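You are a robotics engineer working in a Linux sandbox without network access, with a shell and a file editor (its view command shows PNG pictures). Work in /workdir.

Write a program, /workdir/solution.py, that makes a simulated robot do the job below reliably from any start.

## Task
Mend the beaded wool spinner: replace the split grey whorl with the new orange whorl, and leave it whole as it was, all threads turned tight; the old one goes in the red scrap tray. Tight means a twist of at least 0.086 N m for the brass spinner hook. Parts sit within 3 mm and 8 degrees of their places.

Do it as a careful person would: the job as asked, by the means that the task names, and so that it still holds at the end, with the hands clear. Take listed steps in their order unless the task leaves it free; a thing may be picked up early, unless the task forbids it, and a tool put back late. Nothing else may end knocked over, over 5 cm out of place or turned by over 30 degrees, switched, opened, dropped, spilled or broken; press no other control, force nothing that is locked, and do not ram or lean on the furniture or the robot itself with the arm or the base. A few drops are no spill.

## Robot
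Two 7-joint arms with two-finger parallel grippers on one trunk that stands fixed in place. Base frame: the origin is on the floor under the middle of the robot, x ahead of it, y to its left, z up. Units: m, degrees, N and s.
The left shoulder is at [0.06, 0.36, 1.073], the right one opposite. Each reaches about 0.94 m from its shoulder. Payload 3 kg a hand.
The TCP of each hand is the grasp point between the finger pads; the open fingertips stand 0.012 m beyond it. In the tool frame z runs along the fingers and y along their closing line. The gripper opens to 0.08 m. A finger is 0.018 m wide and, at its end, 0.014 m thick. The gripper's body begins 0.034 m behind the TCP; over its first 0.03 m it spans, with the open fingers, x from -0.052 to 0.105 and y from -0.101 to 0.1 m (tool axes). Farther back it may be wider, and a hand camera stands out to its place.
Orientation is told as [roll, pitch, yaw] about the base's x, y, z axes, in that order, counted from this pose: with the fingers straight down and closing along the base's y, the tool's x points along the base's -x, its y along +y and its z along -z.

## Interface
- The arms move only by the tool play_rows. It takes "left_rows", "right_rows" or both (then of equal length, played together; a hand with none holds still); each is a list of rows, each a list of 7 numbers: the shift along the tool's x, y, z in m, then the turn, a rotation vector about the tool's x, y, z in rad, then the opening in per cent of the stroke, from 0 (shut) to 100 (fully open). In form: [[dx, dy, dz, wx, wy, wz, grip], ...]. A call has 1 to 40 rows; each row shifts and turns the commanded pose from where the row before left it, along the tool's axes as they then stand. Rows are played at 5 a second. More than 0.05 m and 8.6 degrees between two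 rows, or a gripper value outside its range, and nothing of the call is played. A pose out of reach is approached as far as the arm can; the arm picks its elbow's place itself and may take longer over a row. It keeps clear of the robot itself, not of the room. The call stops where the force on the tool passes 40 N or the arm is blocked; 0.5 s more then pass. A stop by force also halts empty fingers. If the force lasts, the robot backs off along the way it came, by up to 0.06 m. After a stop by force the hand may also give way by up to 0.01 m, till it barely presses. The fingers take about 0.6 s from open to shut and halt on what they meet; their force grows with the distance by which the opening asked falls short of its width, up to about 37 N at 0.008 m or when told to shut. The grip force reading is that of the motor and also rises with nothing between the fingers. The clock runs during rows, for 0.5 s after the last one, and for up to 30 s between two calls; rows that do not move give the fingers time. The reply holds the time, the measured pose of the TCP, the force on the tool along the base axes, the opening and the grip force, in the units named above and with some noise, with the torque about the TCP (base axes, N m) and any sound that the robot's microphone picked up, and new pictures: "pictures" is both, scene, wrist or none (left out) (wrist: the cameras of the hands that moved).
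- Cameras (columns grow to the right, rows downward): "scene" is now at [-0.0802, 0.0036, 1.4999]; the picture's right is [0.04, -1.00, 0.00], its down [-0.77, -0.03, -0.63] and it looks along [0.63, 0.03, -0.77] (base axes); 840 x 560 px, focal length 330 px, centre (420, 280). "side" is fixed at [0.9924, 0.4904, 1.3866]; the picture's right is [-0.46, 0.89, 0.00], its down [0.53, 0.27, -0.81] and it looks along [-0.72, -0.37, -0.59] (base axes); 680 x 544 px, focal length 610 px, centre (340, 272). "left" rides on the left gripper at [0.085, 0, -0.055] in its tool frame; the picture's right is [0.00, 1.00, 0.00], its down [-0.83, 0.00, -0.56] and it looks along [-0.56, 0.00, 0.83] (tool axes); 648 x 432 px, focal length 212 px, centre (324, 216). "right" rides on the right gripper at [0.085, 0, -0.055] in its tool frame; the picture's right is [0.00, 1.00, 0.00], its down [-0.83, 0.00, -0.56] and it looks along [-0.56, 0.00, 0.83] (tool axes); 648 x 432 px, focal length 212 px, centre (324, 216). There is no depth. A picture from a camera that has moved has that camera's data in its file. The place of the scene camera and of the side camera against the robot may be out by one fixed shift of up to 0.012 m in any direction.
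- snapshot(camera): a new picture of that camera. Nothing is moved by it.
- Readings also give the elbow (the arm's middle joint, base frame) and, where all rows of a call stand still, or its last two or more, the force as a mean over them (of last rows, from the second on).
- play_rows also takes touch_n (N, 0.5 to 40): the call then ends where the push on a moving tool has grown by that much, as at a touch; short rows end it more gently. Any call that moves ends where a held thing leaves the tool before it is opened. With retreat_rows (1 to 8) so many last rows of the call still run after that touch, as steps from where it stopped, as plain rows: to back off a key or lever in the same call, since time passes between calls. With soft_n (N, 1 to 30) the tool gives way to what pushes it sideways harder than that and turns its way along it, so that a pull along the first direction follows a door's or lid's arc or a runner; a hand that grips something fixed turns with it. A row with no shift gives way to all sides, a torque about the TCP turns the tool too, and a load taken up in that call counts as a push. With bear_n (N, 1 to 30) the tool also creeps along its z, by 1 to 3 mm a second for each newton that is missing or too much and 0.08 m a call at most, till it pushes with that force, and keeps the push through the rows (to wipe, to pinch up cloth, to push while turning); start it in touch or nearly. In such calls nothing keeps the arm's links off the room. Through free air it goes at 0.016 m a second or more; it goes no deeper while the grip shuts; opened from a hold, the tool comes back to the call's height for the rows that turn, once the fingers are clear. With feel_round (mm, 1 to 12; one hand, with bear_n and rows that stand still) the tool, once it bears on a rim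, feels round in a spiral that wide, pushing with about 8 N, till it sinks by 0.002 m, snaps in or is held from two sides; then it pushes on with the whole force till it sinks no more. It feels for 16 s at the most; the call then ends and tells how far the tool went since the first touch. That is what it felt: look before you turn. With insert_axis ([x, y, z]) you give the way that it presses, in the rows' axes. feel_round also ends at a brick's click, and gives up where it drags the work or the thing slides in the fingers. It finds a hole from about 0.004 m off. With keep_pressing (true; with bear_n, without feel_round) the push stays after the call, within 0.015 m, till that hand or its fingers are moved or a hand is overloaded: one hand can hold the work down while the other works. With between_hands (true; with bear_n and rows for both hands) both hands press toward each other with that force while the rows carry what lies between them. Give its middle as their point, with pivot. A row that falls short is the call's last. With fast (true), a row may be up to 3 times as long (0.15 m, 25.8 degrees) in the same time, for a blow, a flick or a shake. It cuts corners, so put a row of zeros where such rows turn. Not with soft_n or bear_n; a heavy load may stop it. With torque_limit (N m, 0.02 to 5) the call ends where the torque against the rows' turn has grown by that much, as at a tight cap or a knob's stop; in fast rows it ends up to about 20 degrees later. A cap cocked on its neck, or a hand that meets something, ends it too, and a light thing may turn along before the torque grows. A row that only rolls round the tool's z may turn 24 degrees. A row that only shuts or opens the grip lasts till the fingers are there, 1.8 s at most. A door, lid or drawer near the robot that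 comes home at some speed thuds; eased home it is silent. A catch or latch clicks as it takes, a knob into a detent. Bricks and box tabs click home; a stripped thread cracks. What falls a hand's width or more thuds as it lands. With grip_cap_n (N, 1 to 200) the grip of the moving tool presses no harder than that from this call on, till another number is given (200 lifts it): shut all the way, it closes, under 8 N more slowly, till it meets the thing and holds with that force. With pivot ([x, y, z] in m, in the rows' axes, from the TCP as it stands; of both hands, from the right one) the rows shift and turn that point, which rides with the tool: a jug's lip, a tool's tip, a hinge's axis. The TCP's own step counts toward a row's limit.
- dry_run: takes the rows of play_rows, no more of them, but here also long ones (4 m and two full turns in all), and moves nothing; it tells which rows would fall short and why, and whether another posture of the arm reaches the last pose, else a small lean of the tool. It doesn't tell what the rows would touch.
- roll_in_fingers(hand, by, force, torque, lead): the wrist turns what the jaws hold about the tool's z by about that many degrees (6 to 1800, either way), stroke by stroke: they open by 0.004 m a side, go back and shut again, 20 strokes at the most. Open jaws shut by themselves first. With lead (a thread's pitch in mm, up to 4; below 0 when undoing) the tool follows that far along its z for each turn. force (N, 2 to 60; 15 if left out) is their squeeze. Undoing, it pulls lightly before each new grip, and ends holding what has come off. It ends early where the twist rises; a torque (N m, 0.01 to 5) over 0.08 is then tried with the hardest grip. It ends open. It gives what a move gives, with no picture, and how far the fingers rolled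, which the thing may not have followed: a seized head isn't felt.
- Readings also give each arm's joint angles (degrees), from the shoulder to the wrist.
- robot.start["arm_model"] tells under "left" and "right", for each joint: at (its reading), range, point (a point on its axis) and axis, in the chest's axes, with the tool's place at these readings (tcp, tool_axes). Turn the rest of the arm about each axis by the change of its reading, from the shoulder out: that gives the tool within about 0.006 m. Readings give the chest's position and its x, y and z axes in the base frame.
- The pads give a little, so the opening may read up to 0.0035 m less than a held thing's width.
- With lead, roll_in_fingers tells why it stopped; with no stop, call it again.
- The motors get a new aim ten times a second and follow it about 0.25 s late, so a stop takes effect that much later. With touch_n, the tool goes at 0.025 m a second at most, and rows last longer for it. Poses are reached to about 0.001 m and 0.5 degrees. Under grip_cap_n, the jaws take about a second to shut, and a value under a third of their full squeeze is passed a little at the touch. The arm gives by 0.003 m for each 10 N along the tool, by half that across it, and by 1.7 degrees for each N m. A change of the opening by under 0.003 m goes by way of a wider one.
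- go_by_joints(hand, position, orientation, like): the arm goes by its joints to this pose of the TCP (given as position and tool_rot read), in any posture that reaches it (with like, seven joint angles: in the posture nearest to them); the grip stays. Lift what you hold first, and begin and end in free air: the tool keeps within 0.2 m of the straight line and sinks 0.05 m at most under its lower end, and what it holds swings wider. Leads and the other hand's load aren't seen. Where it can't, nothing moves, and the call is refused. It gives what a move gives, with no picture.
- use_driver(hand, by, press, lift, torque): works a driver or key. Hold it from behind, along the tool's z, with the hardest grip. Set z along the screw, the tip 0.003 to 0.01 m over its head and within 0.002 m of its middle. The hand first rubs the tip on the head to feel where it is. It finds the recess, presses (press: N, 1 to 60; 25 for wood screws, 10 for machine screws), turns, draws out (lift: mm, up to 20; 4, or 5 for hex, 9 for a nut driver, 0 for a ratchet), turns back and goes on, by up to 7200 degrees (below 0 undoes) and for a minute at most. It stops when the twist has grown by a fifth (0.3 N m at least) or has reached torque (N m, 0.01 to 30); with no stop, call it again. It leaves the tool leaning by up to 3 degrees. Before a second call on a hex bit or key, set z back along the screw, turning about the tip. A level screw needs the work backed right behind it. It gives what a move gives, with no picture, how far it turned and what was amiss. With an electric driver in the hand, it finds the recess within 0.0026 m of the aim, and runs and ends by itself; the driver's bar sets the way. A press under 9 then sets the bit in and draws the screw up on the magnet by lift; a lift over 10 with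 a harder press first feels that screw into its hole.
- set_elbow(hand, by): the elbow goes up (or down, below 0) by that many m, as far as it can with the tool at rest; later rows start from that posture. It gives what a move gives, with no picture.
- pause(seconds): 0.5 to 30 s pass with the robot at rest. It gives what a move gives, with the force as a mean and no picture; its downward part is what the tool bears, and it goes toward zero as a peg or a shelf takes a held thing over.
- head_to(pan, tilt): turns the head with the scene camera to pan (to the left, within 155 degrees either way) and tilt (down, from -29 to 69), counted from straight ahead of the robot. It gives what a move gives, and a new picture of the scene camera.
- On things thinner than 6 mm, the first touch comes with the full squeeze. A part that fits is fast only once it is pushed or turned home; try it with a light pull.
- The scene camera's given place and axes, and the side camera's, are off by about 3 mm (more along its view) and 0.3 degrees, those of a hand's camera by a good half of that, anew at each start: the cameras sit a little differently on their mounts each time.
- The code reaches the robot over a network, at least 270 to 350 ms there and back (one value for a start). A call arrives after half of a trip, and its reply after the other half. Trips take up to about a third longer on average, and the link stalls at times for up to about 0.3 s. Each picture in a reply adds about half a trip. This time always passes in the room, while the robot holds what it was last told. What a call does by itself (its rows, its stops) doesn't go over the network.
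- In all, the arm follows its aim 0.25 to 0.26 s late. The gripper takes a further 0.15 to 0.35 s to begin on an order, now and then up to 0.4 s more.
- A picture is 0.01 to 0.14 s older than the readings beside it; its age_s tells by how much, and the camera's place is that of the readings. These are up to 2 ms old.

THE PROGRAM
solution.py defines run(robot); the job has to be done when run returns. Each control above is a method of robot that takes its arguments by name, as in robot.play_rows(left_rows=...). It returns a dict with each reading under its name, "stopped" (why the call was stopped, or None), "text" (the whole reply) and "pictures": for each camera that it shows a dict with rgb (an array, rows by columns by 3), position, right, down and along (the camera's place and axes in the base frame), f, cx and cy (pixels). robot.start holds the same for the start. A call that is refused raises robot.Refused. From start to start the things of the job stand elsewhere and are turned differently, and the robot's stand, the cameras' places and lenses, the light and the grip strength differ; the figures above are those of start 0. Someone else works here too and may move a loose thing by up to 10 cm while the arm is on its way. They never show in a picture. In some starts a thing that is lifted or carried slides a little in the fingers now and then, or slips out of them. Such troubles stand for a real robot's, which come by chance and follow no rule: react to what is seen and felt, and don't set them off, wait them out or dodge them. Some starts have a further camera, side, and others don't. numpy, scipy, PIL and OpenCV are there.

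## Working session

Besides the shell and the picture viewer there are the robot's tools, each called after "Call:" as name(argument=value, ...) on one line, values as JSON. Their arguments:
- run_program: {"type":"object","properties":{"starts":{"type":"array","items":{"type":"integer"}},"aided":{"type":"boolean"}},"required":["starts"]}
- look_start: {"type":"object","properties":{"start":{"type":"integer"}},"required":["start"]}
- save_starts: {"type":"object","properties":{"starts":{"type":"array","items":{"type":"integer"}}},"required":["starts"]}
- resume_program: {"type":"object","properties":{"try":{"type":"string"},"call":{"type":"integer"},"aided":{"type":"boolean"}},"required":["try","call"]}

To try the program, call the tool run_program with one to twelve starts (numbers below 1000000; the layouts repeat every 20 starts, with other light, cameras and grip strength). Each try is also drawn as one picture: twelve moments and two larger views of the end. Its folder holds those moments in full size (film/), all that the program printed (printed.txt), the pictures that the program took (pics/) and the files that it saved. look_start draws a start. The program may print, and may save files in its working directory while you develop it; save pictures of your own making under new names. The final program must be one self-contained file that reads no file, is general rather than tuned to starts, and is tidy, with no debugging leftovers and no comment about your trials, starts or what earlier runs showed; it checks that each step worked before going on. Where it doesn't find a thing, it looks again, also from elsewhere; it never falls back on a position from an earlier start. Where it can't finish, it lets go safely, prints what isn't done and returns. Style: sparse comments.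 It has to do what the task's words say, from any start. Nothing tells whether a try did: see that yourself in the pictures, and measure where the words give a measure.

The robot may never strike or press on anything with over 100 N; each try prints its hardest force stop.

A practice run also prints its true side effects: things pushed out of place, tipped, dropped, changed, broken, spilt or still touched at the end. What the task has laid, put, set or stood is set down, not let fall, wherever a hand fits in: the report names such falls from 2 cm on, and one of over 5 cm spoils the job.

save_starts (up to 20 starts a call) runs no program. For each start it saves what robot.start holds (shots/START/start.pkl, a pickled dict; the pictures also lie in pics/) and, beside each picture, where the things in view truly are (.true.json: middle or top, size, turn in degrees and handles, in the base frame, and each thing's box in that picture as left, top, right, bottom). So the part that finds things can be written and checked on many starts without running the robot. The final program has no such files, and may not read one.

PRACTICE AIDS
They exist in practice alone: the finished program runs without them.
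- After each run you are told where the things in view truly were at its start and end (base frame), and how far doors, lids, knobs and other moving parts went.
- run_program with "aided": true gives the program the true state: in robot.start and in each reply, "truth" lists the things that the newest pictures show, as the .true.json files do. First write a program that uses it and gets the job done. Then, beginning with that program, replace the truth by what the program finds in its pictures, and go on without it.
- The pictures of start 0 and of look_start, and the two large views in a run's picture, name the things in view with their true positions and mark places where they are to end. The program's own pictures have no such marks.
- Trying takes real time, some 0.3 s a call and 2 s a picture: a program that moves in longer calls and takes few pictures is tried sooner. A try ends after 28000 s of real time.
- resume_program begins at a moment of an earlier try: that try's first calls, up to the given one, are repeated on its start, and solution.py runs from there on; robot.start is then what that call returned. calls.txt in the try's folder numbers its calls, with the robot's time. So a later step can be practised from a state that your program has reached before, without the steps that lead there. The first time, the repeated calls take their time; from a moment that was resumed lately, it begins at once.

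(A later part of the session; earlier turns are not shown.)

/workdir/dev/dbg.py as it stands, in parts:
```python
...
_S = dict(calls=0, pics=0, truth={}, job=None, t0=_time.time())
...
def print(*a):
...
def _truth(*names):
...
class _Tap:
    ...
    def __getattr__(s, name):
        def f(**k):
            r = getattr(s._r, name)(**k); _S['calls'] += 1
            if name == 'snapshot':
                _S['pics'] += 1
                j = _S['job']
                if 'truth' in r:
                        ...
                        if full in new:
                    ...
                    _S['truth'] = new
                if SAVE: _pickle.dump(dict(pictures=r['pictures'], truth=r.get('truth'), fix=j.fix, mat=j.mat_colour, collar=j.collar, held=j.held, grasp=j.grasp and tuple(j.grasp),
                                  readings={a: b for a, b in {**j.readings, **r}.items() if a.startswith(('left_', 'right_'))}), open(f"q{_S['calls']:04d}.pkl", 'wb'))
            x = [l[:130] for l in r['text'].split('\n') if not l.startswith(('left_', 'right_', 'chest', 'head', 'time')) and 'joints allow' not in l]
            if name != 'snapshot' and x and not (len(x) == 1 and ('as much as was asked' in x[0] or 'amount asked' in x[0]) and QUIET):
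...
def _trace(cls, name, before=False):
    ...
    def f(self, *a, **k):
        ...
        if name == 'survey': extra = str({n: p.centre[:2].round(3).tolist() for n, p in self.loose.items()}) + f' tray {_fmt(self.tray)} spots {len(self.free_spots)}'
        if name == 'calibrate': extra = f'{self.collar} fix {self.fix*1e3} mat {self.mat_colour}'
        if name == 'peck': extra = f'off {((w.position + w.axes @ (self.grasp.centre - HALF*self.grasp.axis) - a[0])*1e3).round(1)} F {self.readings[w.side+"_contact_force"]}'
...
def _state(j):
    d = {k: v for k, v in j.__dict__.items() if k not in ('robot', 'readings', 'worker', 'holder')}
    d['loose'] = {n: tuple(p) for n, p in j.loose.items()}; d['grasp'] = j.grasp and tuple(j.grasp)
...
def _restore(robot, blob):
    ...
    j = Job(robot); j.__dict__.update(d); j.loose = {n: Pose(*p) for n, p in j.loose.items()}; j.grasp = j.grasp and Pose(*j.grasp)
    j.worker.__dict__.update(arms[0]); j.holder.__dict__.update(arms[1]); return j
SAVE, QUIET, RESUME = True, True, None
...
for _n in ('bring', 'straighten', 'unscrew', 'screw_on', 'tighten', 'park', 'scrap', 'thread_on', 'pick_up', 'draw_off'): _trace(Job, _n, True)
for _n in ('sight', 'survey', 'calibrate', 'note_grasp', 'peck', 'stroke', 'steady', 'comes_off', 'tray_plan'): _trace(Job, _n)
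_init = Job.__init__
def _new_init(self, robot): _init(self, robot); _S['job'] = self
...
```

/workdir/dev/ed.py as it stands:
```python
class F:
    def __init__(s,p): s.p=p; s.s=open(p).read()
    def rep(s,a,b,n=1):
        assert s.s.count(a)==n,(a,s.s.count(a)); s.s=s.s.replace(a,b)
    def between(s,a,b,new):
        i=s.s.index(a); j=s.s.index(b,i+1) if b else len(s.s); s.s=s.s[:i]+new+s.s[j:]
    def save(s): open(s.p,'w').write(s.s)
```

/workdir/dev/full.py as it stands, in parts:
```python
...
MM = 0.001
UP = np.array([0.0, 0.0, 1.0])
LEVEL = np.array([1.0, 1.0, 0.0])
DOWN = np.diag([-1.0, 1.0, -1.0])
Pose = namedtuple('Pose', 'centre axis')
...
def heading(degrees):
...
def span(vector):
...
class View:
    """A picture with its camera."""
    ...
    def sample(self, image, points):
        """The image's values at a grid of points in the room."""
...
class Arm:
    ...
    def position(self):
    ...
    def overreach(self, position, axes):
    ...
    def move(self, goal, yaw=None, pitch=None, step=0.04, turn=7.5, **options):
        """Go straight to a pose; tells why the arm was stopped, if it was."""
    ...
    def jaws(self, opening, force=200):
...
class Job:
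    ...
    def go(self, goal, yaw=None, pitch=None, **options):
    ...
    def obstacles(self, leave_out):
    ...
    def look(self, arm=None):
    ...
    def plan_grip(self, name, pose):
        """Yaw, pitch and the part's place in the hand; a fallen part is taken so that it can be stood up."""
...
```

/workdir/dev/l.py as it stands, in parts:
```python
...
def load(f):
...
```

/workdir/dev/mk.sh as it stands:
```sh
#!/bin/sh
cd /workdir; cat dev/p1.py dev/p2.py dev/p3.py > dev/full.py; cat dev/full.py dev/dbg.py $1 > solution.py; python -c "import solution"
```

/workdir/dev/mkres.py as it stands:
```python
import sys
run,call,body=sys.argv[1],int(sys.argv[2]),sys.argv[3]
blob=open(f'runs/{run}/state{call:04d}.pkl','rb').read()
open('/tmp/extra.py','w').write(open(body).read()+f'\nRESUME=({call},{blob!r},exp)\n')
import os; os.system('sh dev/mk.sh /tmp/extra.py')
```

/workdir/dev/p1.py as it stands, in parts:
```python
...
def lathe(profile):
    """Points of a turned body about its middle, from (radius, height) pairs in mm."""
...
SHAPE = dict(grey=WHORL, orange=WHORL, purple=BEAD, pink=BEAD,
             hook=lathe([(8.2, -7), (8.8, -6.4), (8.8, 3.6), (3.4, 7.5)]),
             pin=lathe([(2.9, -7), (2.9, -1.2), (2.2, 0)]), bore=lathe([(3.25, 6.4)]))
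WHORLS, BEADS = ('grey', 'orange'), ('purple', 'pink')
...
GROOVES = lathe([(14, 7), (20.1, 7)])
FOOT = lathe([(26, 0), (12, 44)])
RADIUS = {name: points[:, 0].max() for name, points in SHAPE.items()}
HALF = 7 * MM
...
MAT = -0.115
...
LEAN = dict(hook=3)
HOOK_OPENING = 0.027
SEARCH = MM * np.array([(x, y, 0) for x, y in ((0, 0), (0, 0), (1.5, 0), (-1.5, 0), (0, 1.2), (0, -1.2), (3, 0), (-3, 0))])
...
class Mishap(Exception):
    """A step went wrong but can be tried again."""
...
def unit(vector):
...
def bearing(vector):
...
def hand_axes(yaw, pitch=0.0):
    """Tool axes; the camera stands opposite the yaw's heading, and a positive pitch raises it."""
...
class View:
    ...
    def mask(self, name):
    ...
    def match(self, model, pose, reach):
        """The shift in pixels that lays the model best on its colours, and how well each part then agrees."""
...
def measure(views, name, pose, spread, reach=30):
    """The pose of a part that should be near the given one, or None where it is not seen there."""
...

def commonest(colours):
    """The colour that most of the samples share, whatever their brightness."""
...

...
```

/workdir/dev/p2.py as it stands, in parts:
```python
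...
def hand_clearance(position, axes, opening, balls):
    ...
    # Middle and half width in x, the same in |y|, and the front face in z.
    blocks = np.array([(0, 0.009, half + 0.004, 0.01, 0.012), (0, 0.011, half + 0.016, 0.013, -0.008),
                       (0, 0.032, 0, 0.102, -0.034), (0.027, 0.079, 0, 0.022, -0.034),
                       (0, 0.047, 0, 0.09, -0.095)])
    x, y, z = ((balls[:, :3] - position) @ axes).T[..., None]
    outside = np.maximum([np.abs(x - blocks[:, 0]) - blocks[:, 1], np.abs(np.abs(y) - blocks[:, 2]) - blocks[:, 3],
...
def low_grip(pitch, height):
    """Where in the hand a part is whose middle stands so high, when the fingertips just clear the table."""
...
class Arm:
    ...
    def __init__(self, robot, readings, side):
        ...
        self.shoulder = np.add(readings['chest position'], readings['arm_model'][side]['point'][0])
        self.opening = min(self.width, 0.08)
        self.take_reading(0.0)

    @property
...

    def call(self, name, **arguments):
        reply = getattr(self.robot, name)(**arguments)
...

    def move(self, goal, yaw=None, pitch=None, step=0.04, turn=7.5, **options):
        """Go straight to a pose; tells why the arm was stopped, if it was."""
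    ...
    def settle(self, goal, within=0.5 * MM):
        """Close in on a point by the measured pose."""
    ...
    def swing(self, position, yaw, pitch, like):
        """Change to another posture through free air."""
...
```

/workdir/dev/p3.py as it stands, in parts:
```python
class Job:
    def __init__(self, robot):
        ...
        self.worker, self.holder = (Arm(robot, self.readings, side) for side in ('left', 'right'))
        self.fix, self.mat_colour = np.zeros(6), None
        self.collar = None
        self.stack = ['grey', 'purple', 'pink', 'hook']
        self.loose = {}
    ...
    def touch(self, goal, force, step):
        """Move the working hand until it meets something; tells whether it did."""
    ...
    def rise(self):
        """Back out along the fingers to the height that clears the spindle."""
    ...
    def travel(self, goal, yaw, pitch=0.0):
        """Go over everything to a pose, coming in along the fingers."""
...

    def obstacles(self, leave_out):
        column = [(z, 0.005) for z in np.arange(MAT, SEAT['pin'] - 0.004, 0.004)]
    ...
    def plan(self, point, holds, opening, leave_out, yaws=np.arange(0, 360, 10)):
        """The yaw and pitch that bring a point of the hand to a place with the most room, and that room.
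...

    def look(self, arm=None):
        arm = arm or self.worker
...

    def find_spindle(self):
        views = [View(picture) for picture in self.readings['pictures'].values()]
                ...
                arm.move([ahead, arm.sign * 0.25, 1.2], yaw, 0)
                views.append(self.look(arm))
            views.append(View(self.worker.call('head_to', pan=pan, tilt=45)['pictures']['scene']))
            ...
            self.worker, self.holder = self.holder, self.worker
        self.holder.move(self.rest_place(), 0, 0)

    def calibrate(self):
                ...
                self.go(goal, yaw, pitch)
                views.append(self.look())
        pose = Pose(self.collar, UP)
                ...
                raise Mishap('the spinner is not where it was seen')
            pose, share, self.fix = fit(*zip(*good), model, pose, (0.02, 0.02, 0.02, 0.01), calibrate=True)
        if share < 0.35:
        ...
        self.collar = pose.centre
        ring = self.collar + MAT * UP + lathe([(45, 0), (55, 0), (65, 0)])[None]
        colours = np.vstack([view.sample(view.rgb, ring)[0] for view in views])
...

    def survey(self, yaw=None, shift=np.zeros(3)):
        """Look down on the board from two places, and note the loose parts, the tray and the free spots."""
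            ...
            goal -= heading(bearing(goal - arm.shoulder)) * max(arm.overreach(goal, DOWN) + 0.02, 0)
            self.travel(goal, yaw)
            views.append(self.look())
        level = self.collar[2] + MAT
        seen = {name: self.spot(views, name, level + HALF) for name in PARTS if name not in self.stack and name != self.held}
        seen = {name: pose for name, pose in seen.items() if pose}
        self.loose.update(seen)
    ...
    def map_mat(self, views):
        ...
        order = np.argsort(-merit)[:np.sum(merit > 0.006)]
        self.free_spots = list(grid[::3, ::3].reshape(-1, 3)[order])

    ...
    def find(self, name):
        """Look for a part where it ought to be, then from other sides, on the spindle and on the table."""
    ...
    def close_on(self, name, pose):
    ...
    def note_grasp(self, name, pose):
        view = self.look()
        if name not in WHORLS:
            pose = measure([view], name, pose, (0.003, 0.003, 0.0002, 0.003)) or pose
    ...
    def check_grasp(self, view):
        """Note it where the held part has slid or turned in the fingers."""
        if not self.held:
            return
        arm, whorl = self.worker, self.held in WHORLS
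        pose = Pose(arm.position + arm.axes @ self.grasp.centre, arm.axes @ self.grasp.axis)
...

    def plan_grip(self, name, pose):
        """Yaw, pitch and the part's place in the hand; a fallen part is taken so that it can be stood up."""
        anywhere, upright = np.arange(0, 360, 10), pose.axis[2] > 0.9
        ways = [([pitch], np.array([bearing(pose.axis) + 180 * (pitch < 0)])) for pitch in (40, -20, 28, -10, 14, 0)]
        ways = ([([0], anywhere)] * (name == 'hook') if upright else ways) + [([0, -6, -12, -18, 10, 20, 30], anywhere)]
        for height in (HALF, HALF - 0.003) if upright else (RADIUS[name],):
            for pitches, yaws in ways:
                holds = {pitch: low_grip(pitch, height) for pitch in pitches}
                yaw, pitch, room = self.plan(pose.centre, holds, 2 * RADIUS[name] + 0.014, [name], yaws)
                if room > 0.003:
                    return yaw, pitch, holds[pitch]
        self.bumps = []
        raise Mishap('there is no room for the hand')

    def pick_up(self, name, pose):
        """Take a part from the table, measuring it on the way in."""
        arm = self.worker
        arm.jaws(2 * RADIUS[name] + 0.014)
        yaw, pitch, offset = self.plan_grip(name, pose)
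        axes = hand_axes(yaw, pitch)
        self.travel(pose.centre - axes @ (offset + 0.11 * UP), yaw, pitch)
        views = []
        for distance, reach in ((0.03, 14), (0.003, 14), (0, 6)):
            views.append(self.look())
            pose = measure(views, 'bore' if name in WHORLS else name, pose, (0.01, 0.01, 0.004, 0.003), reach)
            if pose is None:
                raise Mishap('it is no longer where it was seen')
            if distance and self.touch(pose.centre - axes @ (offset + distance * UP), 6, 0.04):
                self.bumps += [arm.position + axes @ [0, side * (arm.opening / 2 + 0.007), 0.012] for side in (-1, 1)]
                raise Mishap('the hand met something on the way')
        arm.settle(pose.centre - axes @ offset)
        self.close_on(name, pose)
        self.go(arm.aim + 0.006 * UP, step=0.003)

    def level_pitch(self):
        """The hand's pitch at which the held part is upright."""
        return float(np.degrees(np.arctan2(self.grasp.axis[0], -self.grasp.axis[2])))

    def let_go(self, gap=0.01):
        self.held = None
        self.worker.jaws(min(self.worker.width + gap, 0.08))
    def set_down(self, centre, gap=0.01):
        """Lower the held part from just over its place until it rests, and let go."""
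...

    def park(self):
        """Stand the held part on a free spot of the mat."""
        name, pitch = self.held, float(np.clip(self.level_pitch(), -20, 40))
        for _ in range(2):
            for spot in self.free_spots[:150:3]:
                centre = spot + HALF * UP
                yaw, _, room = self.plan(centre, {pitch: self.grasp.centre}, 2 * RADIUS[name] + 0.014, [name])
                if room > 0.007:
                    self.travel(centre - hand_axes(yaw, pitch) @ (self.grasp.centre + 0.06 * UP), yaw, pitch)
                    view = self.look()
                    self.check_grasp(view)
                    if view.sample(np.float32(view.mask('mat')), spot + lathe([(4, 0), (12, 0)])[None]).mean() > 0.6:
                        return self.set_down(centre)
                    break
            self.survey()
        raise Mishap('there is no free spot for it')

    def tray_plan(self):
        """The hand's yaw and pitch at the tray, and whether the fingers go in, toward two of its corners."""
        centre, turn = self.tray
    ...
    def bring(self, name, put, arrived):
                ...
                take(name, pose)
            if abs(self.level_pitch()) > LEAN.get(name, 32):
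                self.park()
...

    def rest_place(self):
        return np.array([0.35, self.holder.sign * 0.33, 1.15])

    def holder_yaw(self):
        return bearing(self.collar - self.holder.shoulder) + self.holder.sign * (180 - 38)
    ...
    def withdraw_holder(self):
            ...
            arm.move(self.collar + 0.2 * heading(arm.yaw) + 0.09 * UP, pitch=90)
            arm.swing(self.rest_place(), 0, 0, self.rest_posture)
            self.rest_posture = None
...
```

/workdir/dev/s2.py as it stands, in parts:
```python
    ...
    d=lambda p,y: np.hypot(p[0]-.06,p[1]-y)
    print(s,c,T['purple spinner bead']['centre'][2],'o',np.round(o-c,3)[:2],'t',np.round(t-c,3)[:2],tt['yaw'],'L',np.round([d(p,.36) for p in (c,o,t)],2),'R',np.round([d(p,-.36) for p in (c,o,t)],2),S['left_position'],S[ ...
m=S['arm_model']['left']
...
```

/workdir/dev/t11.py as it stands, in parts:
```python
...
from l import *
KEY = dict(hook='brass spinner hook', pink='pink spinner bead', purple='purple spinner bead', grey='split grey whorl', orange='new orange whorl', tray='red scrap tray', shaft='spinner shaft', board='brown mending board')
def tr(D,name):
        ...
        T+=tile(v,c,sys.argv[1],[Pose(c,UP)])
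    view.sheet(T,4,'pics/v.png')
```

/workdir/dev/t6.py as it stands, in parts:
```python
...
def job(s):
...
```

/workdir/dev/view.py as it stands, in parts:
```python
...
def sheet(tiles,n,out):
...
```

```bash
cd /workdir; cat dev/kin.py | head -40; cat dev/t6.py | head -30
```

```text
import numpy as np, pickle
from scipy.spatial.transform import Rotation as Rot
from scipy.optimize import least_squares
DOWN = np.diag([-1.0, 1.0, -1.0])
def ori(yaw, pitch=0.0):
    return Rot.from_euler('z', yaw, degrees=True).as_matrix() @ Rot.from_euler('y', pitch, degrees=True).as_matrix() @ DOWN
S=pickle.load(open('/workdir/shots/0/start.pkl','rb'))
def rod(a,t):
    K=np.array([[0,-a[2],a[1]],[a[2],0,-a[0]],[-a[1],a[0],0]]); return np.eye(3)+np.sin(t)*K+(1-np.cos(t))*K@K
def fk(side,q):
    m=S['arm_model'][side]; R=np.eye(3); t=np.array([0,0,1.073]); pts=[]
    for i in range(7):
        a=np.array(m['axis'][i]); p=np.array(m['point'][i]); pts.append(R@p+t)
        Q=rod(a/np.linalg.norm(a),np.radians(q[i]-m['at'][i])); t=t+R@(p-Q@p); R=R@Q
    return R@m['tcp']+t, R@np.array(m['tool_axes']).T, np.array(pts)
def ik(side,p,R,q0,w=0.0005):
    rg=np.array(S['arm_model'][side]['range']); mid=rg.mean(1); half=(rg[:,1]-rg[:,0])/2
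    def res(q):
        a,B,_=fk(side,q)
        return np.r_[(a-p)*10,Rot.from_matrix(R.T@B).as_rotvec()*3,w*20*((q-mid)/half)**3]
    r=least_squares(res,np.clip(q0,rg[:,0]+1,rg[:,1]-1),bounds=(rg[:,0],rg[:,1]),max_nfev=60)
    return r.x,np.linalg.norm(r.fun[:6])
if __name__=='__main__':
    np.set_printoptions(precision=2,suppress=True,linewidth=200)
    rng=np.random.default_rng(0)
    for side,phis in (('right',[45,70,90,110,135]),('left',[-45,-70,-90,-110,-135])):
        rg=np.array(S['arm_model'][side]['range'])
        for c in ([0.532,0.112],[0.747,-0.045],[0.567,0.006]):
            for phi in phis:
                best=None
                for k in range(8):
                    q0=np.array(S['arm_model'][side]['at'])+rng.normal(size=7)*[20,20,20,20,80,30,90]
                    q,e=ik(side,np.r_[c,0.82],ori(phi+180,90),q0)
                    if e<0.01:
                        mg=np.min(np.minimum(q-rg[:,0],rg[:,1]-q)); P=fk(side,q)[2]
                        if P[4][2]>0.82 and (best is None or mg>best[0]): best=(mg,q,P)
                print(side,c,phi,None if best is None else (round(best[0]),best[1].round(),best[2][3],best[2][4]))
import sys,glob,pickle,json; sys.path.insert(0,'dev')
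from full import *
np.set_printoptions(suppress=True,precision=3,linewidth=200)
class R: pass
def job(s):
    r=R(); r.start=pickle.load(open(f'shots/{s}/start.pkl','rb')); j=Job(r); T={}
    for f in glob.glob(f'shots/{s}/**/*.true.json',recursive=True):
        d=json.load(open(f)); d=d if isinstance(d,list) else d.get('things',d)
        for t in d: T[t['name']]=t
    j.collar=np.array(T['pink spinner bead']['centre'])-[0,0,0.035]
    j.tray=(np.array(T['red scrap tray inside']['top'])+[0,0,0.007],T['red scrap tray inside']['yaw']%90)
    j.loose={'orange':Pose(np.array(T['new orange whorl']['centre']),UP)}
    j.stack=[]
    return j,T
if __name__=='__main__':
  for s in range(20):
    j,T=job(s); c,turn=j.tray; c=c*[1,1,0]+[0,0,0.757]
    out=''
    for side in (0,1):
        far=j.worker.overreach(j.collar+0.051*UP,DOWN)
        y,p,room=j.plan(c,np.array([0,0,0.009]),0.06,['tray','grey'],np.array([0,-6,6,-12,12,-18,18]),facing=turn+45,every=90)
        o=j.loose['orange'].centre
        y2,p2,room2=j.plan(o,np.array([0,0,0.009]),0.068,['orange'],(0,-6,-12,-18,10,20))
        out+=f' | far {far:6.3f} tray y{y and round(y)} p{p} {room*1e3:5.1f}  or y{y2 and round(y2)} p{p2} {room2*1e3:5.1f}'
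        j.worker,j.holder=j.holder,j.worker
    print(s,j.collar[:2],f'tray d {span(c-j.collar):.3f} b {bearing(c-j.collar):4.0f} rel {(bearing(c-j.collar)-turn)%90:3.0f} or d {span(o-j.collar):.3f}',out)
```

```bash
cd /workdir; cat > dev/t20.py <<'E'
import sys; sys.path.insert(0,'dev')
from t6 import *
import view
def setup(s,stack):
    j,T=job(s); j.stack=stack
    far = [arm.overreach(j.collar + 0.051 * UP, DOWN) for arm in (j.worker, j.holder)]
    if far[0] > max(far[1], -0.02): j.worker, j.holder = j.holder, j.worker
    b=T['brown mending board']; c=np.array(b['centre'])*LEVEL+0.748*UP; u,v=heading(b['yaw'])*0.147,heading(b['yaw']+90)*0.092
    C=[c+u+v,c+u-v,c-u-v,c-u+v]; j.rim=[p for i in range(4) for p in np.linspace(C[i-1],C[i],60)]
    j.tray=(j.tray[0]*LEVEL+0.759*UP,j.tray[1])
    return j
def one(a):
    s,stack=a; j=setup(s,stack); n=31; im=np.zeros((n,n,3),np.uint8)
    for i in range(n):
        for k in range(n):
            p=j.collar*LEVEL+0.755*UP+np.array([15-i,15-k,0])*0.01
            if span(p-j.collar)<0.03: im[i,k]=90; continue
            try: y,pi,_=j.plan_grip('pink',Pose(p,UP)); im[i,k]=(0,200,0) if pi==0 else (200,200,0) if pi<0 else (0,200,200)
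            except Mishap:
                j.worker,j.holder=j.holder,j.worker
                try: j.plan_grip('pink',Pose(p,UP)); im[i,k]=(0,0,255)
                except Mishap: im[i,k]=(255,0,0)
                j.worker,j.holder=j.holder,j.worker
    im=cv2.resize(im,None,fx=10,fy=10,interpolation=0)
    for b in j.obstacles([]): cv2.circle(im,(int(155-(b[1]-j.collar[1])*1000),int(155-(b[0]-j.collar[0])*1000)),1,(0,0,0))
    cv2.putText(im,f'{s} {j.worker.side} {j.collar[:2]}',(2,12),0,.4,(255,255,255)); return im
if __name__=='__main__':
    from multiprocessing import Pool
    view.sheet(Pool().map(one,[(s,st) for st in (['grey'],) for s in (4,6,15,19,12,18,10,2)]),4,'pics/v.png')
E
nproc; time python dev/t20.py
```

```text
2multiprocessing.pool.RemoteTraceback: 
"""
Traceback (most recent call last):
  File "/workdir/dev/t20.py", line 13, in one
    s,stack=a; j=setup(s,stack); n=31; im=np.zeros((n,n,3),np.uint8)
                 ~~~~~^^^^^^^^^
  File "/workdir/dev/t20.py", line 8, in setup
    b=T['brown mending board']; c=np.array(b['centre'])*LEVEL+0.748*UP; u,v=heading(b['yaw'])*0.147,heading(b['yaw']+90)*0.092
      ~^^^^^^^^^^^^^^^^^^^^^^^
KeyError: 'brown mending board'
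"""

The above exception was the direct cause of the following exception:

Traceback (most recent call last):
  File "/workdir/dev/t20.py", line 29, in <module>
    view.sheet(Pool().map(one,[(s,st) for st in (['grey'],) for s in (4,6,15,19,12,18,10,2)]),4,'pics/v.png')
               ~~~~~~~~~~^^^^^^^^^^^^^^^^^^^^^^^^^^^^^^^^^^^^^^^^^^^^^^^^^^^^^^^^^^^^^^^^^^^^
KeyError: 'brown mending board'

real	1m23.624s
user	2m20.991s
sys	0m0.139s
```

View /workdir/pics/v.png

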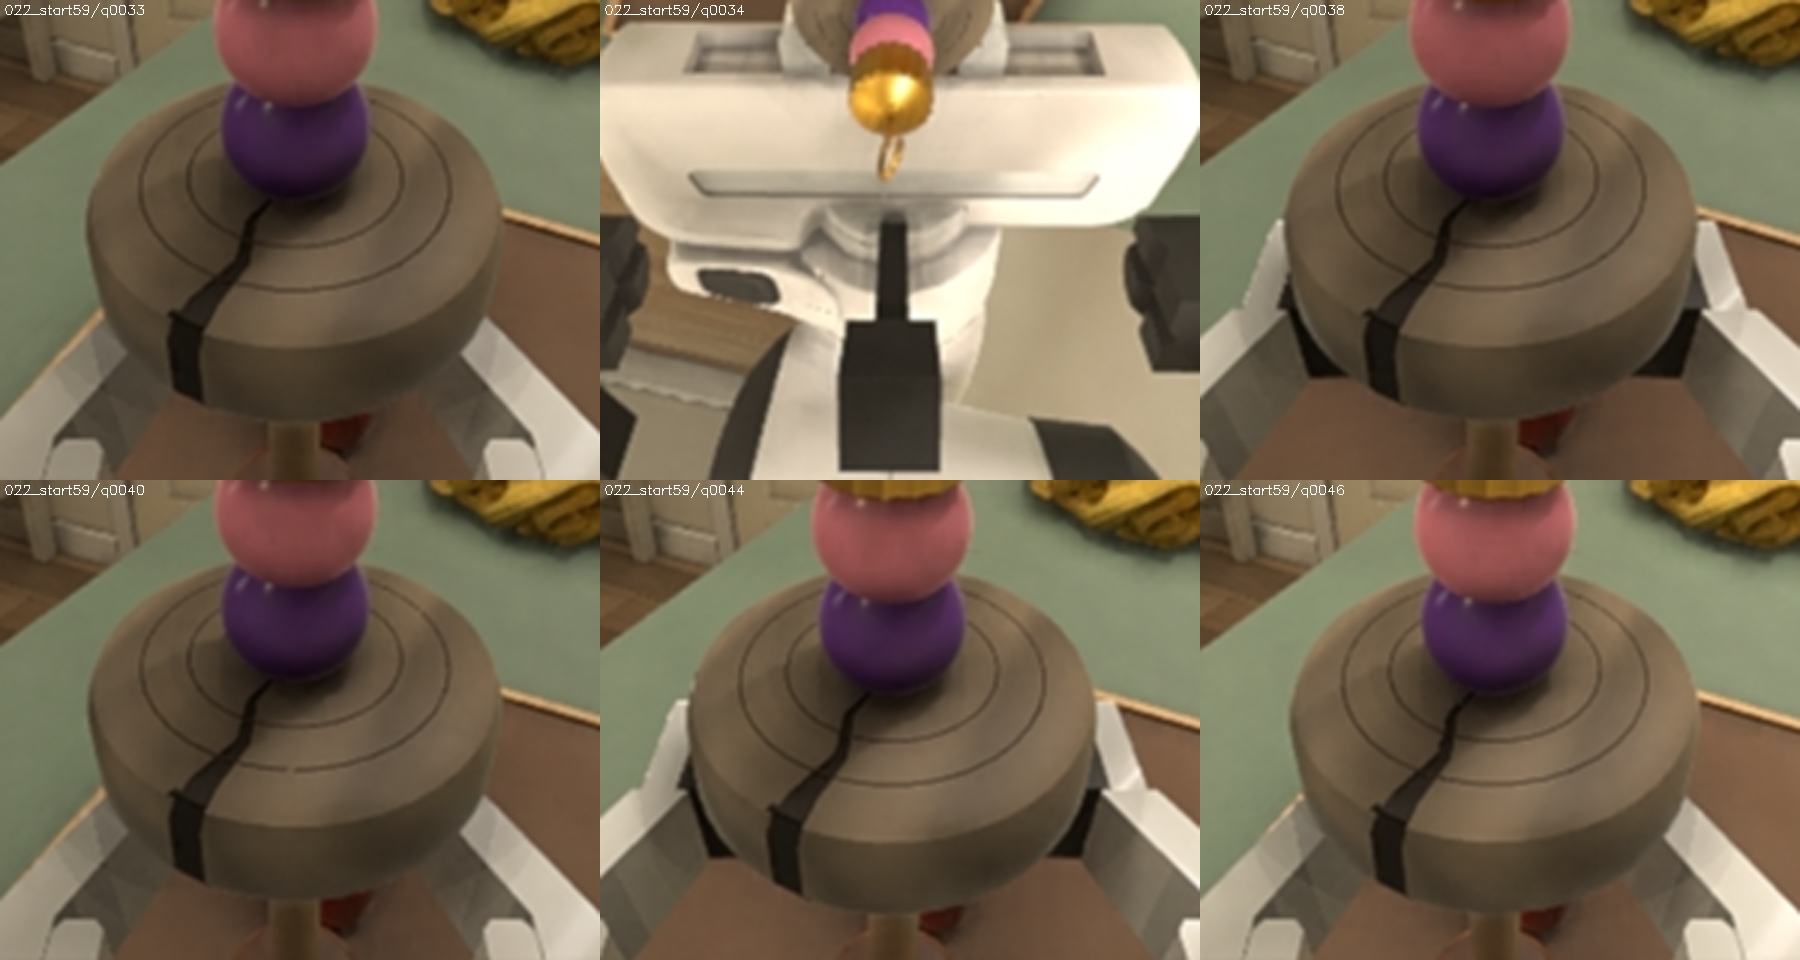

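```bash
cd /workdir; sed -i "s/b=T\['brown mending board'\]/b=T.get('brown mending board',dict(centre=j.collar+[.004,.004,0],yaw=-135))/; s/(4,6,15,19,12,18,10,2)\]),4/(4,15,19,12,10,2)]),6/; s/n=31; im/n=27; im/; s/15-i,15-k/13-i,13-k/; s/155/135/g" dev/t20.py; time python dev/t20.py
```

```text
real	1m31.509s
user	2m48.032s
sys	0m0.138s
```

View /workdir/pics/v.png

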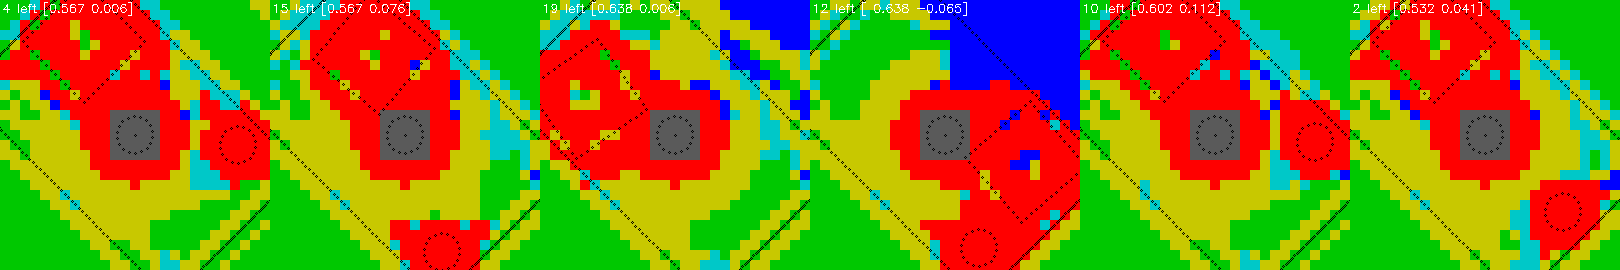

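```bash
cd /workdir; cat > /tmp/x3.py <<'E'

def exp(j):
    w,h=j.worker,j.holder
    w.jaws(0.03)
    P=np.array([0.66,0.25,0.96]); j.go(P,-90,0)
    for p in (0,-20,-26,-32,-40,40,48,56):
        yaw=45 if p<0 else -135+0
        j.go(P,-45,p); j.go(P*LEVEL+0.81*UP,touch_n=4); s=w.move(P*LEVEL+0.745*UP,step=0.002,touch_n=2)
        _b.print(p,bool(s),round((w.position[2]-0.74)*1e3,1),'finger',round(12*np.cos(np.radians(p))+9*abs(np.sin(np.radians(p))),1),j.readings[w.side+'_moment'])
        j.go(P)
    j.go(np.array([0.45,0.12,1.0]),0,0)
    h.move(np.array([0.45,-0.2,1.02]),90,-50); j.look(h)
    j.go(np.array([0.45,0.12,1.0]),90,0); j.look(h)
    j.go(np.array([0.45,0.12,1.0]),-90,0); j.look(h)
E
python dev/mkres.py 021_start59 25 /tmp/x3.py
```

```text
(no output)
```

Call:
resume_program(try="021_start59", call=25)

```text
start 59: the program ran to its end; ended at 199 s after 41 calls; force stops 1, the hardest at 40 N; side effects: none; picture: runs/024_start59/film.png
truly, at the start (base frame, m): new orange whorl middle [0.645, -0.164, 0.747], turned -82.0 degrees; purple spinner bead middle [0.638, 0.006, 0.884], turned -135.0 degrees; pink spinner bead middle [0.638, 0.006, 0.898], turned -135.0 degrees; brass spinner hook middle [0.638, 0.006, 0.92], turned -135.0 degrees; split grey whorl middle [0.638, 0.006, 0.87], turned -135.0 degrees; red scrap tray inside top [0.674, 0.094, 0.752], turned 125.0 degrees; spinner shaft middle [0.638, 0.006, 0.83], turned -135.0 degrees; red scrap tray middle [0.674, 0.094, 0.759], turned 125.0 degrees; brown mending board middle [0.641, 0.009, 0.766], turned -135.0 degrees; yellow beaded t-shirt middle [0.919, 0.273, 0.762], its own corners (two of the hem, then the upper outer ends) [[0.847, 0.28,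 0.756], [0.871, 0.301, 0.741], [0.901, 0.25, 0.741], [0.954, 0.384, 0.741]], the middle of its top edge [0.955, 0.26, 0.744], 23% lying open
truly, at the end (base frame, m): new orange whorl middle [0.645, -0.164, 0.747], turned -82.0 degrees; purple spinner bead middle [0.638, 0.006, 0.884], turned -135.0 degrees; pink spinner bead middle [0.638, 0.006, 0.898], turned -135.0 degrees; brass spinner hook middle [0.638, 0.006, 0.92], turned -135.0 degrees; split grey whorl middle [0.638, 0.006, 0.87], turned -135.0 degrees; red scrap tray inside top [0.674, 0.094, 0.752], turned 125.0 degrees; spinner shaft middle [0.638, 0.006, 0.83], turned -135.0 degrees; red scrap tray middle [0.674, 0.094, 0.759], turned 125.0 degrees; brown mending board middle [0.641, 0.009, 0.766], turned -135.0 degrees
0 True 12.4 finger 12.0 [-0.01, 0.01, 0.0]
-20 True 14.7 finger 14.4 [-0.02, -0.01, -0.01]
-26 True 15.1 finger 14.7 [0.03, 0.0, 0.0]
-32 True 15.3 finger 14.9 [-0.01, 0.01, -0.02]
-40 True 15.4 finger 15.0 [-0.01, 0.0, -0.01]
40 True 15.3 finger 15.0 [-0.01, 0.01, 0.01]
48 True 14.6 finger 14.7 [-0.03, 0.02, 0.0]
56 True 17.7 finger 14.2 [0.0, 0.04, 0.01]

calls 66 pics 3 sim 198.1 real 70
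```

```bash
cd /workdir; grep "!!" runs/024_start59/log.txt | cut -c1-220; python dev/q.py f 024_start59:0:999
```

```text
  !! #46 t126.6 play_rows ['stops so far: 1, the hardest at 40 N', 'stopped in row 30 (left hand): the force on the tool passed its limit at 40 N (the readings are from after the stop); the commande']
  !! #47 t128.7 play_rows ['stops so far: 1, the hardest at 40 N']
  !! #48 t131.8 play_rows ['stops so far: 1, the hardest at 40 N']
  !! #49 t138.6 play_rows ['stops so far: 1, the hardest at 40 N']
  !! #50 t145.6 play_rows ['stops so far: 1, the hardest at 40 N', "stopped in row 30 (left hand): the force on the tool changed by as much as was asked; the commanded pose now lies on the row's lin"]
  !! #51 t147.6 play_rows ['stops so far: 1, the hardest at 40 N']
  !! #52 t148.9 play_rows ['stops so far: 1, the hardest at 40 N']
  !! #53 t155.7 play_rows ['stops so far: 1, the hardest at 40 N']
  !! #54 t162.4 play_rows ['stops so far: 1, the hardest at 40 N', "stopped in row 29 (left hand): the force on the tool changed by as much as was asked; the commanded pose now lies on the row's lin"]
  !! #55 t164.5 play_rows ['stops so far: 1, the hardest at 40 N']
  !! #56 t165.7 play_rows ['stops so far: 1, the hardest at 40 N']
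  !! #57 t172.5 play_rows ['stops so far: 1, the hardest at 40 N']
  !! #58 t179.3 play_rows ['stops so far: 1, the hardest at 40 N', "stopped in row 29 (left hand): the force on the tool changed by as much as was asked; the commanded pose now lies on the row's lin"]
  !! #59 t181.3 play_rows ['stops so far: 1, the hardest at 40 N']
  !! #60 t184.1 play_rows ['stops so far: 1, the hardest at 40 N']
  !! #61 t187.7 play_rows ['stops so far: 1, the hardest at 40 N']
  !! #63 t191.7 play_rows ['stops so far: 1, the hardest at 40 N']
  !! #65 t198.1 play_rows ['stops so far: 1, the hardest at 40 N']
```

View /workdir/pics/v.png

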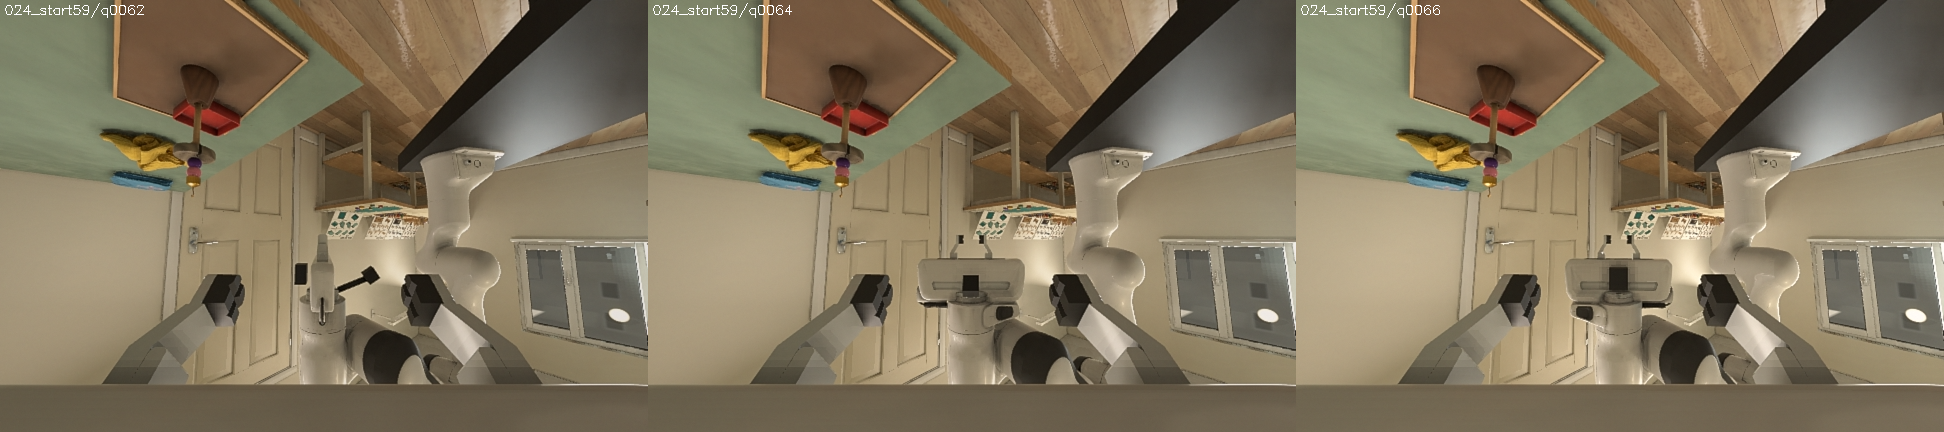

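```bash
cd /workdir; python - <<'E'
import sys; sys.path.insert(0,'dev')
from t14 import *
T=[]
for n,ax in ((62,0),(64,1)):
    D=pickle.load(open(f'runs/024_start59/q{n:04d}.pkl','rb')); v=View(D['pictures']['right']); r=D['readings']
    p=np.array(r['left_position']); A=Rotation.from_euler('xyz', r['left_tool_rot'], degrees=True).as_matrix() @ DOWN
    u=np.arange(-130,130,0.4)*MM; z=np.arange(-250,30,0.4)*MM; U,Z=np.meshgrid(u,z)
    im=np.uint8(v.sample(v.rgb,p+U[...,None]*A[:,ax]+Z[...,None]*A[:,2])).copy()
    for k in range(-120,130,20): cv2.line(im,(int((k+130)/.4),0),(int((k+130)/.4),700),(0,255,0) if k==0 else (90,160,255),1); cv2.putText(im,str(k),(int((k+130)/.4)-12,695),0,.4,(255,255,0))
    for k in range(-240,30,20): cv2.line(im,(0,int((k+250)/.4)),(650,int((k+250)/.4)),(0,255,0) if k==0 else (90,160,255),1); cv2.putText(im,str(k),(2,int((k+250)/.4)),0,.4,(255,255,0))
    T.append(im)
view.sheet(T,2,'pics/v.png')
E
```

```text
(no output)
```

View /workdir/pics/v.png

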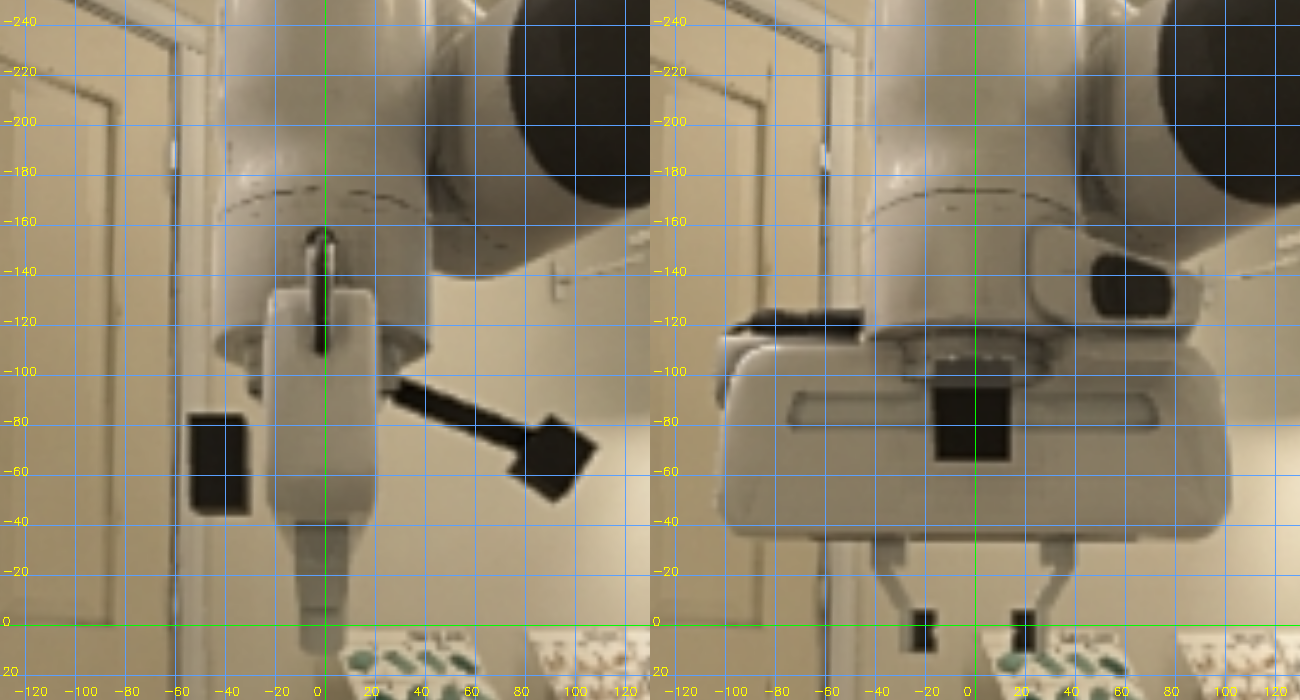

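```bash
cd /workdir; python - <<'E'
import sys; sys.path.insert(0,'dev')
from ed import F
f=F('dev/p2.py')
f.between("    blocks = np.array(","    x, y, z = ((balls","""    blocks = np.array([(0, 0.009, half + 0.005, 0.009, 0.012), (0, 0.011, half + 0.014, 0.013, -0.01),
                       (0, 0.022, 0, 0.102, -0.034), (0, 0.029, 0, 0.102, -0.06), (0, 0.045, 0, 0.09, -0.1),
                       (-0.04, 0.013, 0, 0.02, -0.04), (0.06, 0.048, 0, 0.018, -0.047)])
""")
f.rep("""        self.opening = min(self.width, 0.08)
""","""        self.opening = min(self.width, 0.08)
        self.fix, self.mat_colour = np.zeros(6), None
""")
f.rep("""    def call(self, name""","""    def rest_place(self):
        return np.array([0.35, self.sign * 0.33, 1.15])

    def call(self, name""")
f.rep("""    def move(self, goal""","""    def look(self):
        return View(self.call('snapshot', camera=self.side)['pictures'][self.side], self.fix, self.mat_colour)

    def move(self, goal""")
f.save()

f=F('dev/p1.py')
f.rep("""FOOT = lathe""","""WIRE = lathe([(1, 8), (1, 12), (4, 15), (4, 21), (1, 24)])
FOOT = lathe""")
f.rep("""def commonest(""",'''def lie_of(views, name, centre):
    """The axis of a bead or the hook on the table, which may have fallen over."""
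    def agreement(view, axis):
        model, unseen = [(name, SHAPE[name])], 0.0
        facing = axis @ unit(view.position - centre)
        if name == 'hook':
            model.append((name, WIRE))
        elif abs(facing) > 0.25:
            model.insert(0, ('bore', SHAPE['bore'] * np.sign(facing)))
        else:
            unseen = 0.3
        return view.match(model, Pose(centre, axis), 6)[1].sum() + unseen

    tilts = np.radians([90] if name == 'hook' else [55, 72, 88])
    axes = [UP] + [np.sin(tilt) * heading(turn) + np.cos(tilt) * UP for tilt in tilts for turn in range(0, 360, 10)]
    return max(axes, key=lambda axis: sum(agreement(view, axis) for view in views))


def commonest(''')
f.rep("HOOK_OPENING =","LOWEST, HIGHEST = -32, 44\nHOOK_OPENING =")
f.save()

f=F('dev/p3.py')
f.rep("""        self.fix, self.mat_colour = np.zeros(6), None
        self.collar = None
""","""        self.main = self.collar = None
""")
f.between("    def look(self, arm=None):","    def find_spindle(","")
f.rep("self.look(arm)","arm.look()")
f.rep("""        self.holder.move(self.rest_place(), 0, 0)
""","""        self.main = self.worker
        self.holder.move(self.holder.rest_place(), 0, 0)
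""")
f.rep("pose, share, self.fix = fit","pose, share, arm.fix = fit")
f.between("        ring = self.collar + MAT * UP","    def survey(","""        self.note_mat(views)

    def note_mat(self, views):
        \"\"\"Take the mat's colour as this camera's reference.\"\"\"
        ring = self.collar + MAT * UP + lathe([(45, 0), (55, 0), (65, 0)])[None]
        colours = np.vstack([view.sample(view.rgb, ring)[0] for view in views])
        self.worker.mat_colour = commonest(colours[colours.min(1) > 0])

""")
f.rep("""            self.travel(goal, yaw)
            views.append(self.look())
        level""","""            self.travel(goal, yaw)
            if arm.mat_colour is None:
                self.note_mat([arm.look()])
            views.append(arm.look())
        level""")
f.rep("        view = self.look()\n        if name not in","        view = self.worker.look()\n        if name not in")
f.s=f.s.replace("self.look()","arm.look()")
f.rep("""        self.free_spots = list(grid[::3, ::3].reshape(-1, 3)[order])""",
"""        self.free_spots = [spot for spot in grid[::3, ::3].reshape(-1, 3)[order] if self.main.overreach(spot, DOWN) < 0]""")
f.between("    def rest_place(self):","    def holder_yaw","")
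f.rep("arm.swing(self.rest_place()","arm.swing(arm.rest_place()")
f.rep("""    def obstacles(self""","""    def work_with(self, arm):
        if arm is not self.worker:
            self.rise()
            self.go(self.worker.rest_place(), 0, 0)
            self.worker, self.holder = arm, self.worker

    def obstacles(self""")
f.between("    def plan_grip(","    def level_pitch(",'''    def plan_grip(self, name, pose):
        """Yaw, pitch, opening and the part's place in the hand, or None where there is no room.

        A fallen part is taken across its axis with the hand aslant, so that it can be stood up."""
        anywhere, upright = np.arange(0, 360, 10), pose.axis[2] > 0.9
        if upright:
            ways = [([0], anywhere)] * (name == 'hook')
        else:
            ways = [([pitch], np.array([bearing(pose.axis) + 180 * (pitch < 0)])) for pitch in (HIGHEST, LOWEST, 30, -18, 15)]
        ways.append(([0, -6, -12, -18, 10, 20, 30, HIGHEST] + [-25, LOWEST] * (name not in WHORLS), anywhere))
        for play, higher, least in ((0.014, 0, 0.003), (0.008, 0, 0.001), (0.008, 0.003, 0.001)):
            opening = 2 * RADIUS[name] + play
            for pitches, yaws in ways:
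                holds = {pitch: low_grip(pitch, (HALF if upright else RADIUS[name]) - higher) for pitch in pitches}
                yaw, pitch, room = self.plan(pose.centre, holds, opening, [name], yaws)
                if room > least:
                    return yaw, pitch, opening, holds[pitch]
        return None

    def close_in(self, name, pose, offset, distance, views):
        """Measure the part again, and bring the hand up to that distance from it."""
        arm = self.worker
        views.append(arm.look())
        pose = measure(views, 'bore' if name in WHORLS else name, pose, (0.01, 0.01, 0.004, 0.003), reach=14)
        if pose is None:
            raise Mishap('it is no longer where it was seen')
        if distance and self.touch(pose.centre - arm.aim_axes @ (offset + distance * UP), 6, 0.04):
            self.bumps += [arm.position + arm.axes @ [0, side * (arm.opening / 2 + 0.007), 0.012] for side in (-1, 1)]
            raise Mishap('the hand met something on the way')
        return pose

    def pick_up(self, name, pose):
        """Take a part from the table, measuring it on the way in."""
        views = []
        for _ in range(3):
            way = self.plan_grip(name, pose)
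            if way is None:
                self.work_with(self.holder)
                way, self.bumps, views = self.plan_grip(name, pose), [], []
                if way is None:
                    raise Mishap('there is no room for the hand')
                self.survey()
            arm, (yaw, pitch, opening, offset) = self.worker, way
            self.travel(pose.centre - hand_axes(yaw, pitch) @ (offset + 0.11 * UP), yaw, pitch)
            arm.jaws(opening)
            pose = self.close_in(name, pose, offset, 0.03, views)
            pose = self.close_in(name, pose, offset, 0, views)
            expected, pose = pose.axis, Pose(pose.centre, UP if name in WHORLS else lie_of(views, name, pose.centre))
            if abs(pose.axis @ expected) > 0.95:
                break
        pose = self.close_in(name, pose, offset, 0.003, views)
        pose = self.close_in(name, pose, offset, 0, views)
        arm.settle(pose.centre - arm.aim_axes @ offset)
        self.close_on(name, pose)
        self.go(arm.aim + 0.006 * UP, step=0.003)

''')
f.between("    def park(self):","    def tray_plan(",'''    def park(self):
        """Stand the held part on a free spot of the mat."""
        arm, name = self.worker, self.held
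        pitch = float(np.clip(self.level_pitch(), LOWEST, HIGHEST))
        for least in (0.007, 0.003):
            for spot in self.free_spots[::3]:
                centre = spot + HALF * UP
                yaw, _, room = self.plan(centre, {pitch: self.grasp.centre}, 2 * RADIUS[name] + 0.01, [name])
                if room > least:
                    self.travel(centre - hand_axes(yaw, pitch) @ (self.grasp.centre + 0.06 * UP), yaw, pitch)
                    view = arm.look()
                    self.check_grasp(view)
                    if view.sample(np.float32(view.mask('mat')), spot + lathe([(4, 0), (12, 0)])[None]).mean() > 0.6:
                        return self.set_down(centre)
                    break
            self.survey()
        raise Mishap('there is no free spot for it')

''')
f.rep("""            if not self.held:
                pose = self.find(name)""","""            if not self.held:
                self.work_with(self.main)
                pose = self.find(name)""")
f.rep("if abs(self.level_pitch()) > LEAN.get(name, 32):","if abs(self.level_pitch()) > LEAN.get(name, 20) or self.worker is not self.main:")
f.save()
f=F('dev/dbg.py')
f.rep("fix=j.fix, mat=j.mat_colour","fix=j.worker.fix, mat=j.worker.mat_colour")
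f.rep("fix {self.fix*1e3} mat {self.mat_colour}","fix {w.fix*1e3} mat {w.mat_colour}")
f.rep("'worker', 'holder')}","'worker', 'holder', 'main')}")
f.rep("    j.worker.__dict__.update(arms[0])","    j.main = j.worker; j.worker.fix = d.get('fix'); j.worker.mat_colour = d.get('mat_colour')\n    j.worker.__dict__.update(arms[0])")
f.rep("'tray_plan'): _trace","'tray_plan', 'plan_grip'): _trace")
f.rep("_init = Job.__init__","""_lie = lie_of
def lie_of(views, name, centre):
    a = _lie(views, name, centre); print(f"  #{_S['calls']} lie {name} tilt {np.degrees(np.arccos(a[2])):.0f} az {bearing(a):.0f} {_truth(name)} views {len(views)}"); return a
_init = Job.__init__""")
f.rep("and 'joints allow' not in l]","and 'joints allow' not in l and 'stops so far' not in l]")
f.save()
f=F('dev/t20.py')
f.between("            try: y,pi","    im=cv2.resize","""            w=j.plan_grip('pink',Pose(p,UP))
            if w: im[i,k]=(0,200,0) if w[1]==0 else (200,200,0) if w[1]<0 else (0,200,200)
            else:
                j.worker,j.holder=j.holder,j.worker
                im[i,k]=(0,0,255) if j.plan_grip('pink',Pose(p,UP)) else (255,0,0)
                j.worker,j.holder=j.holder,j.worker
""")
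f.save()
E
sh dev/mk.sh; time python dev/t20.py
```

```text
real	2m2.588s
user	3m49.650s
sys	0m0.090s
```

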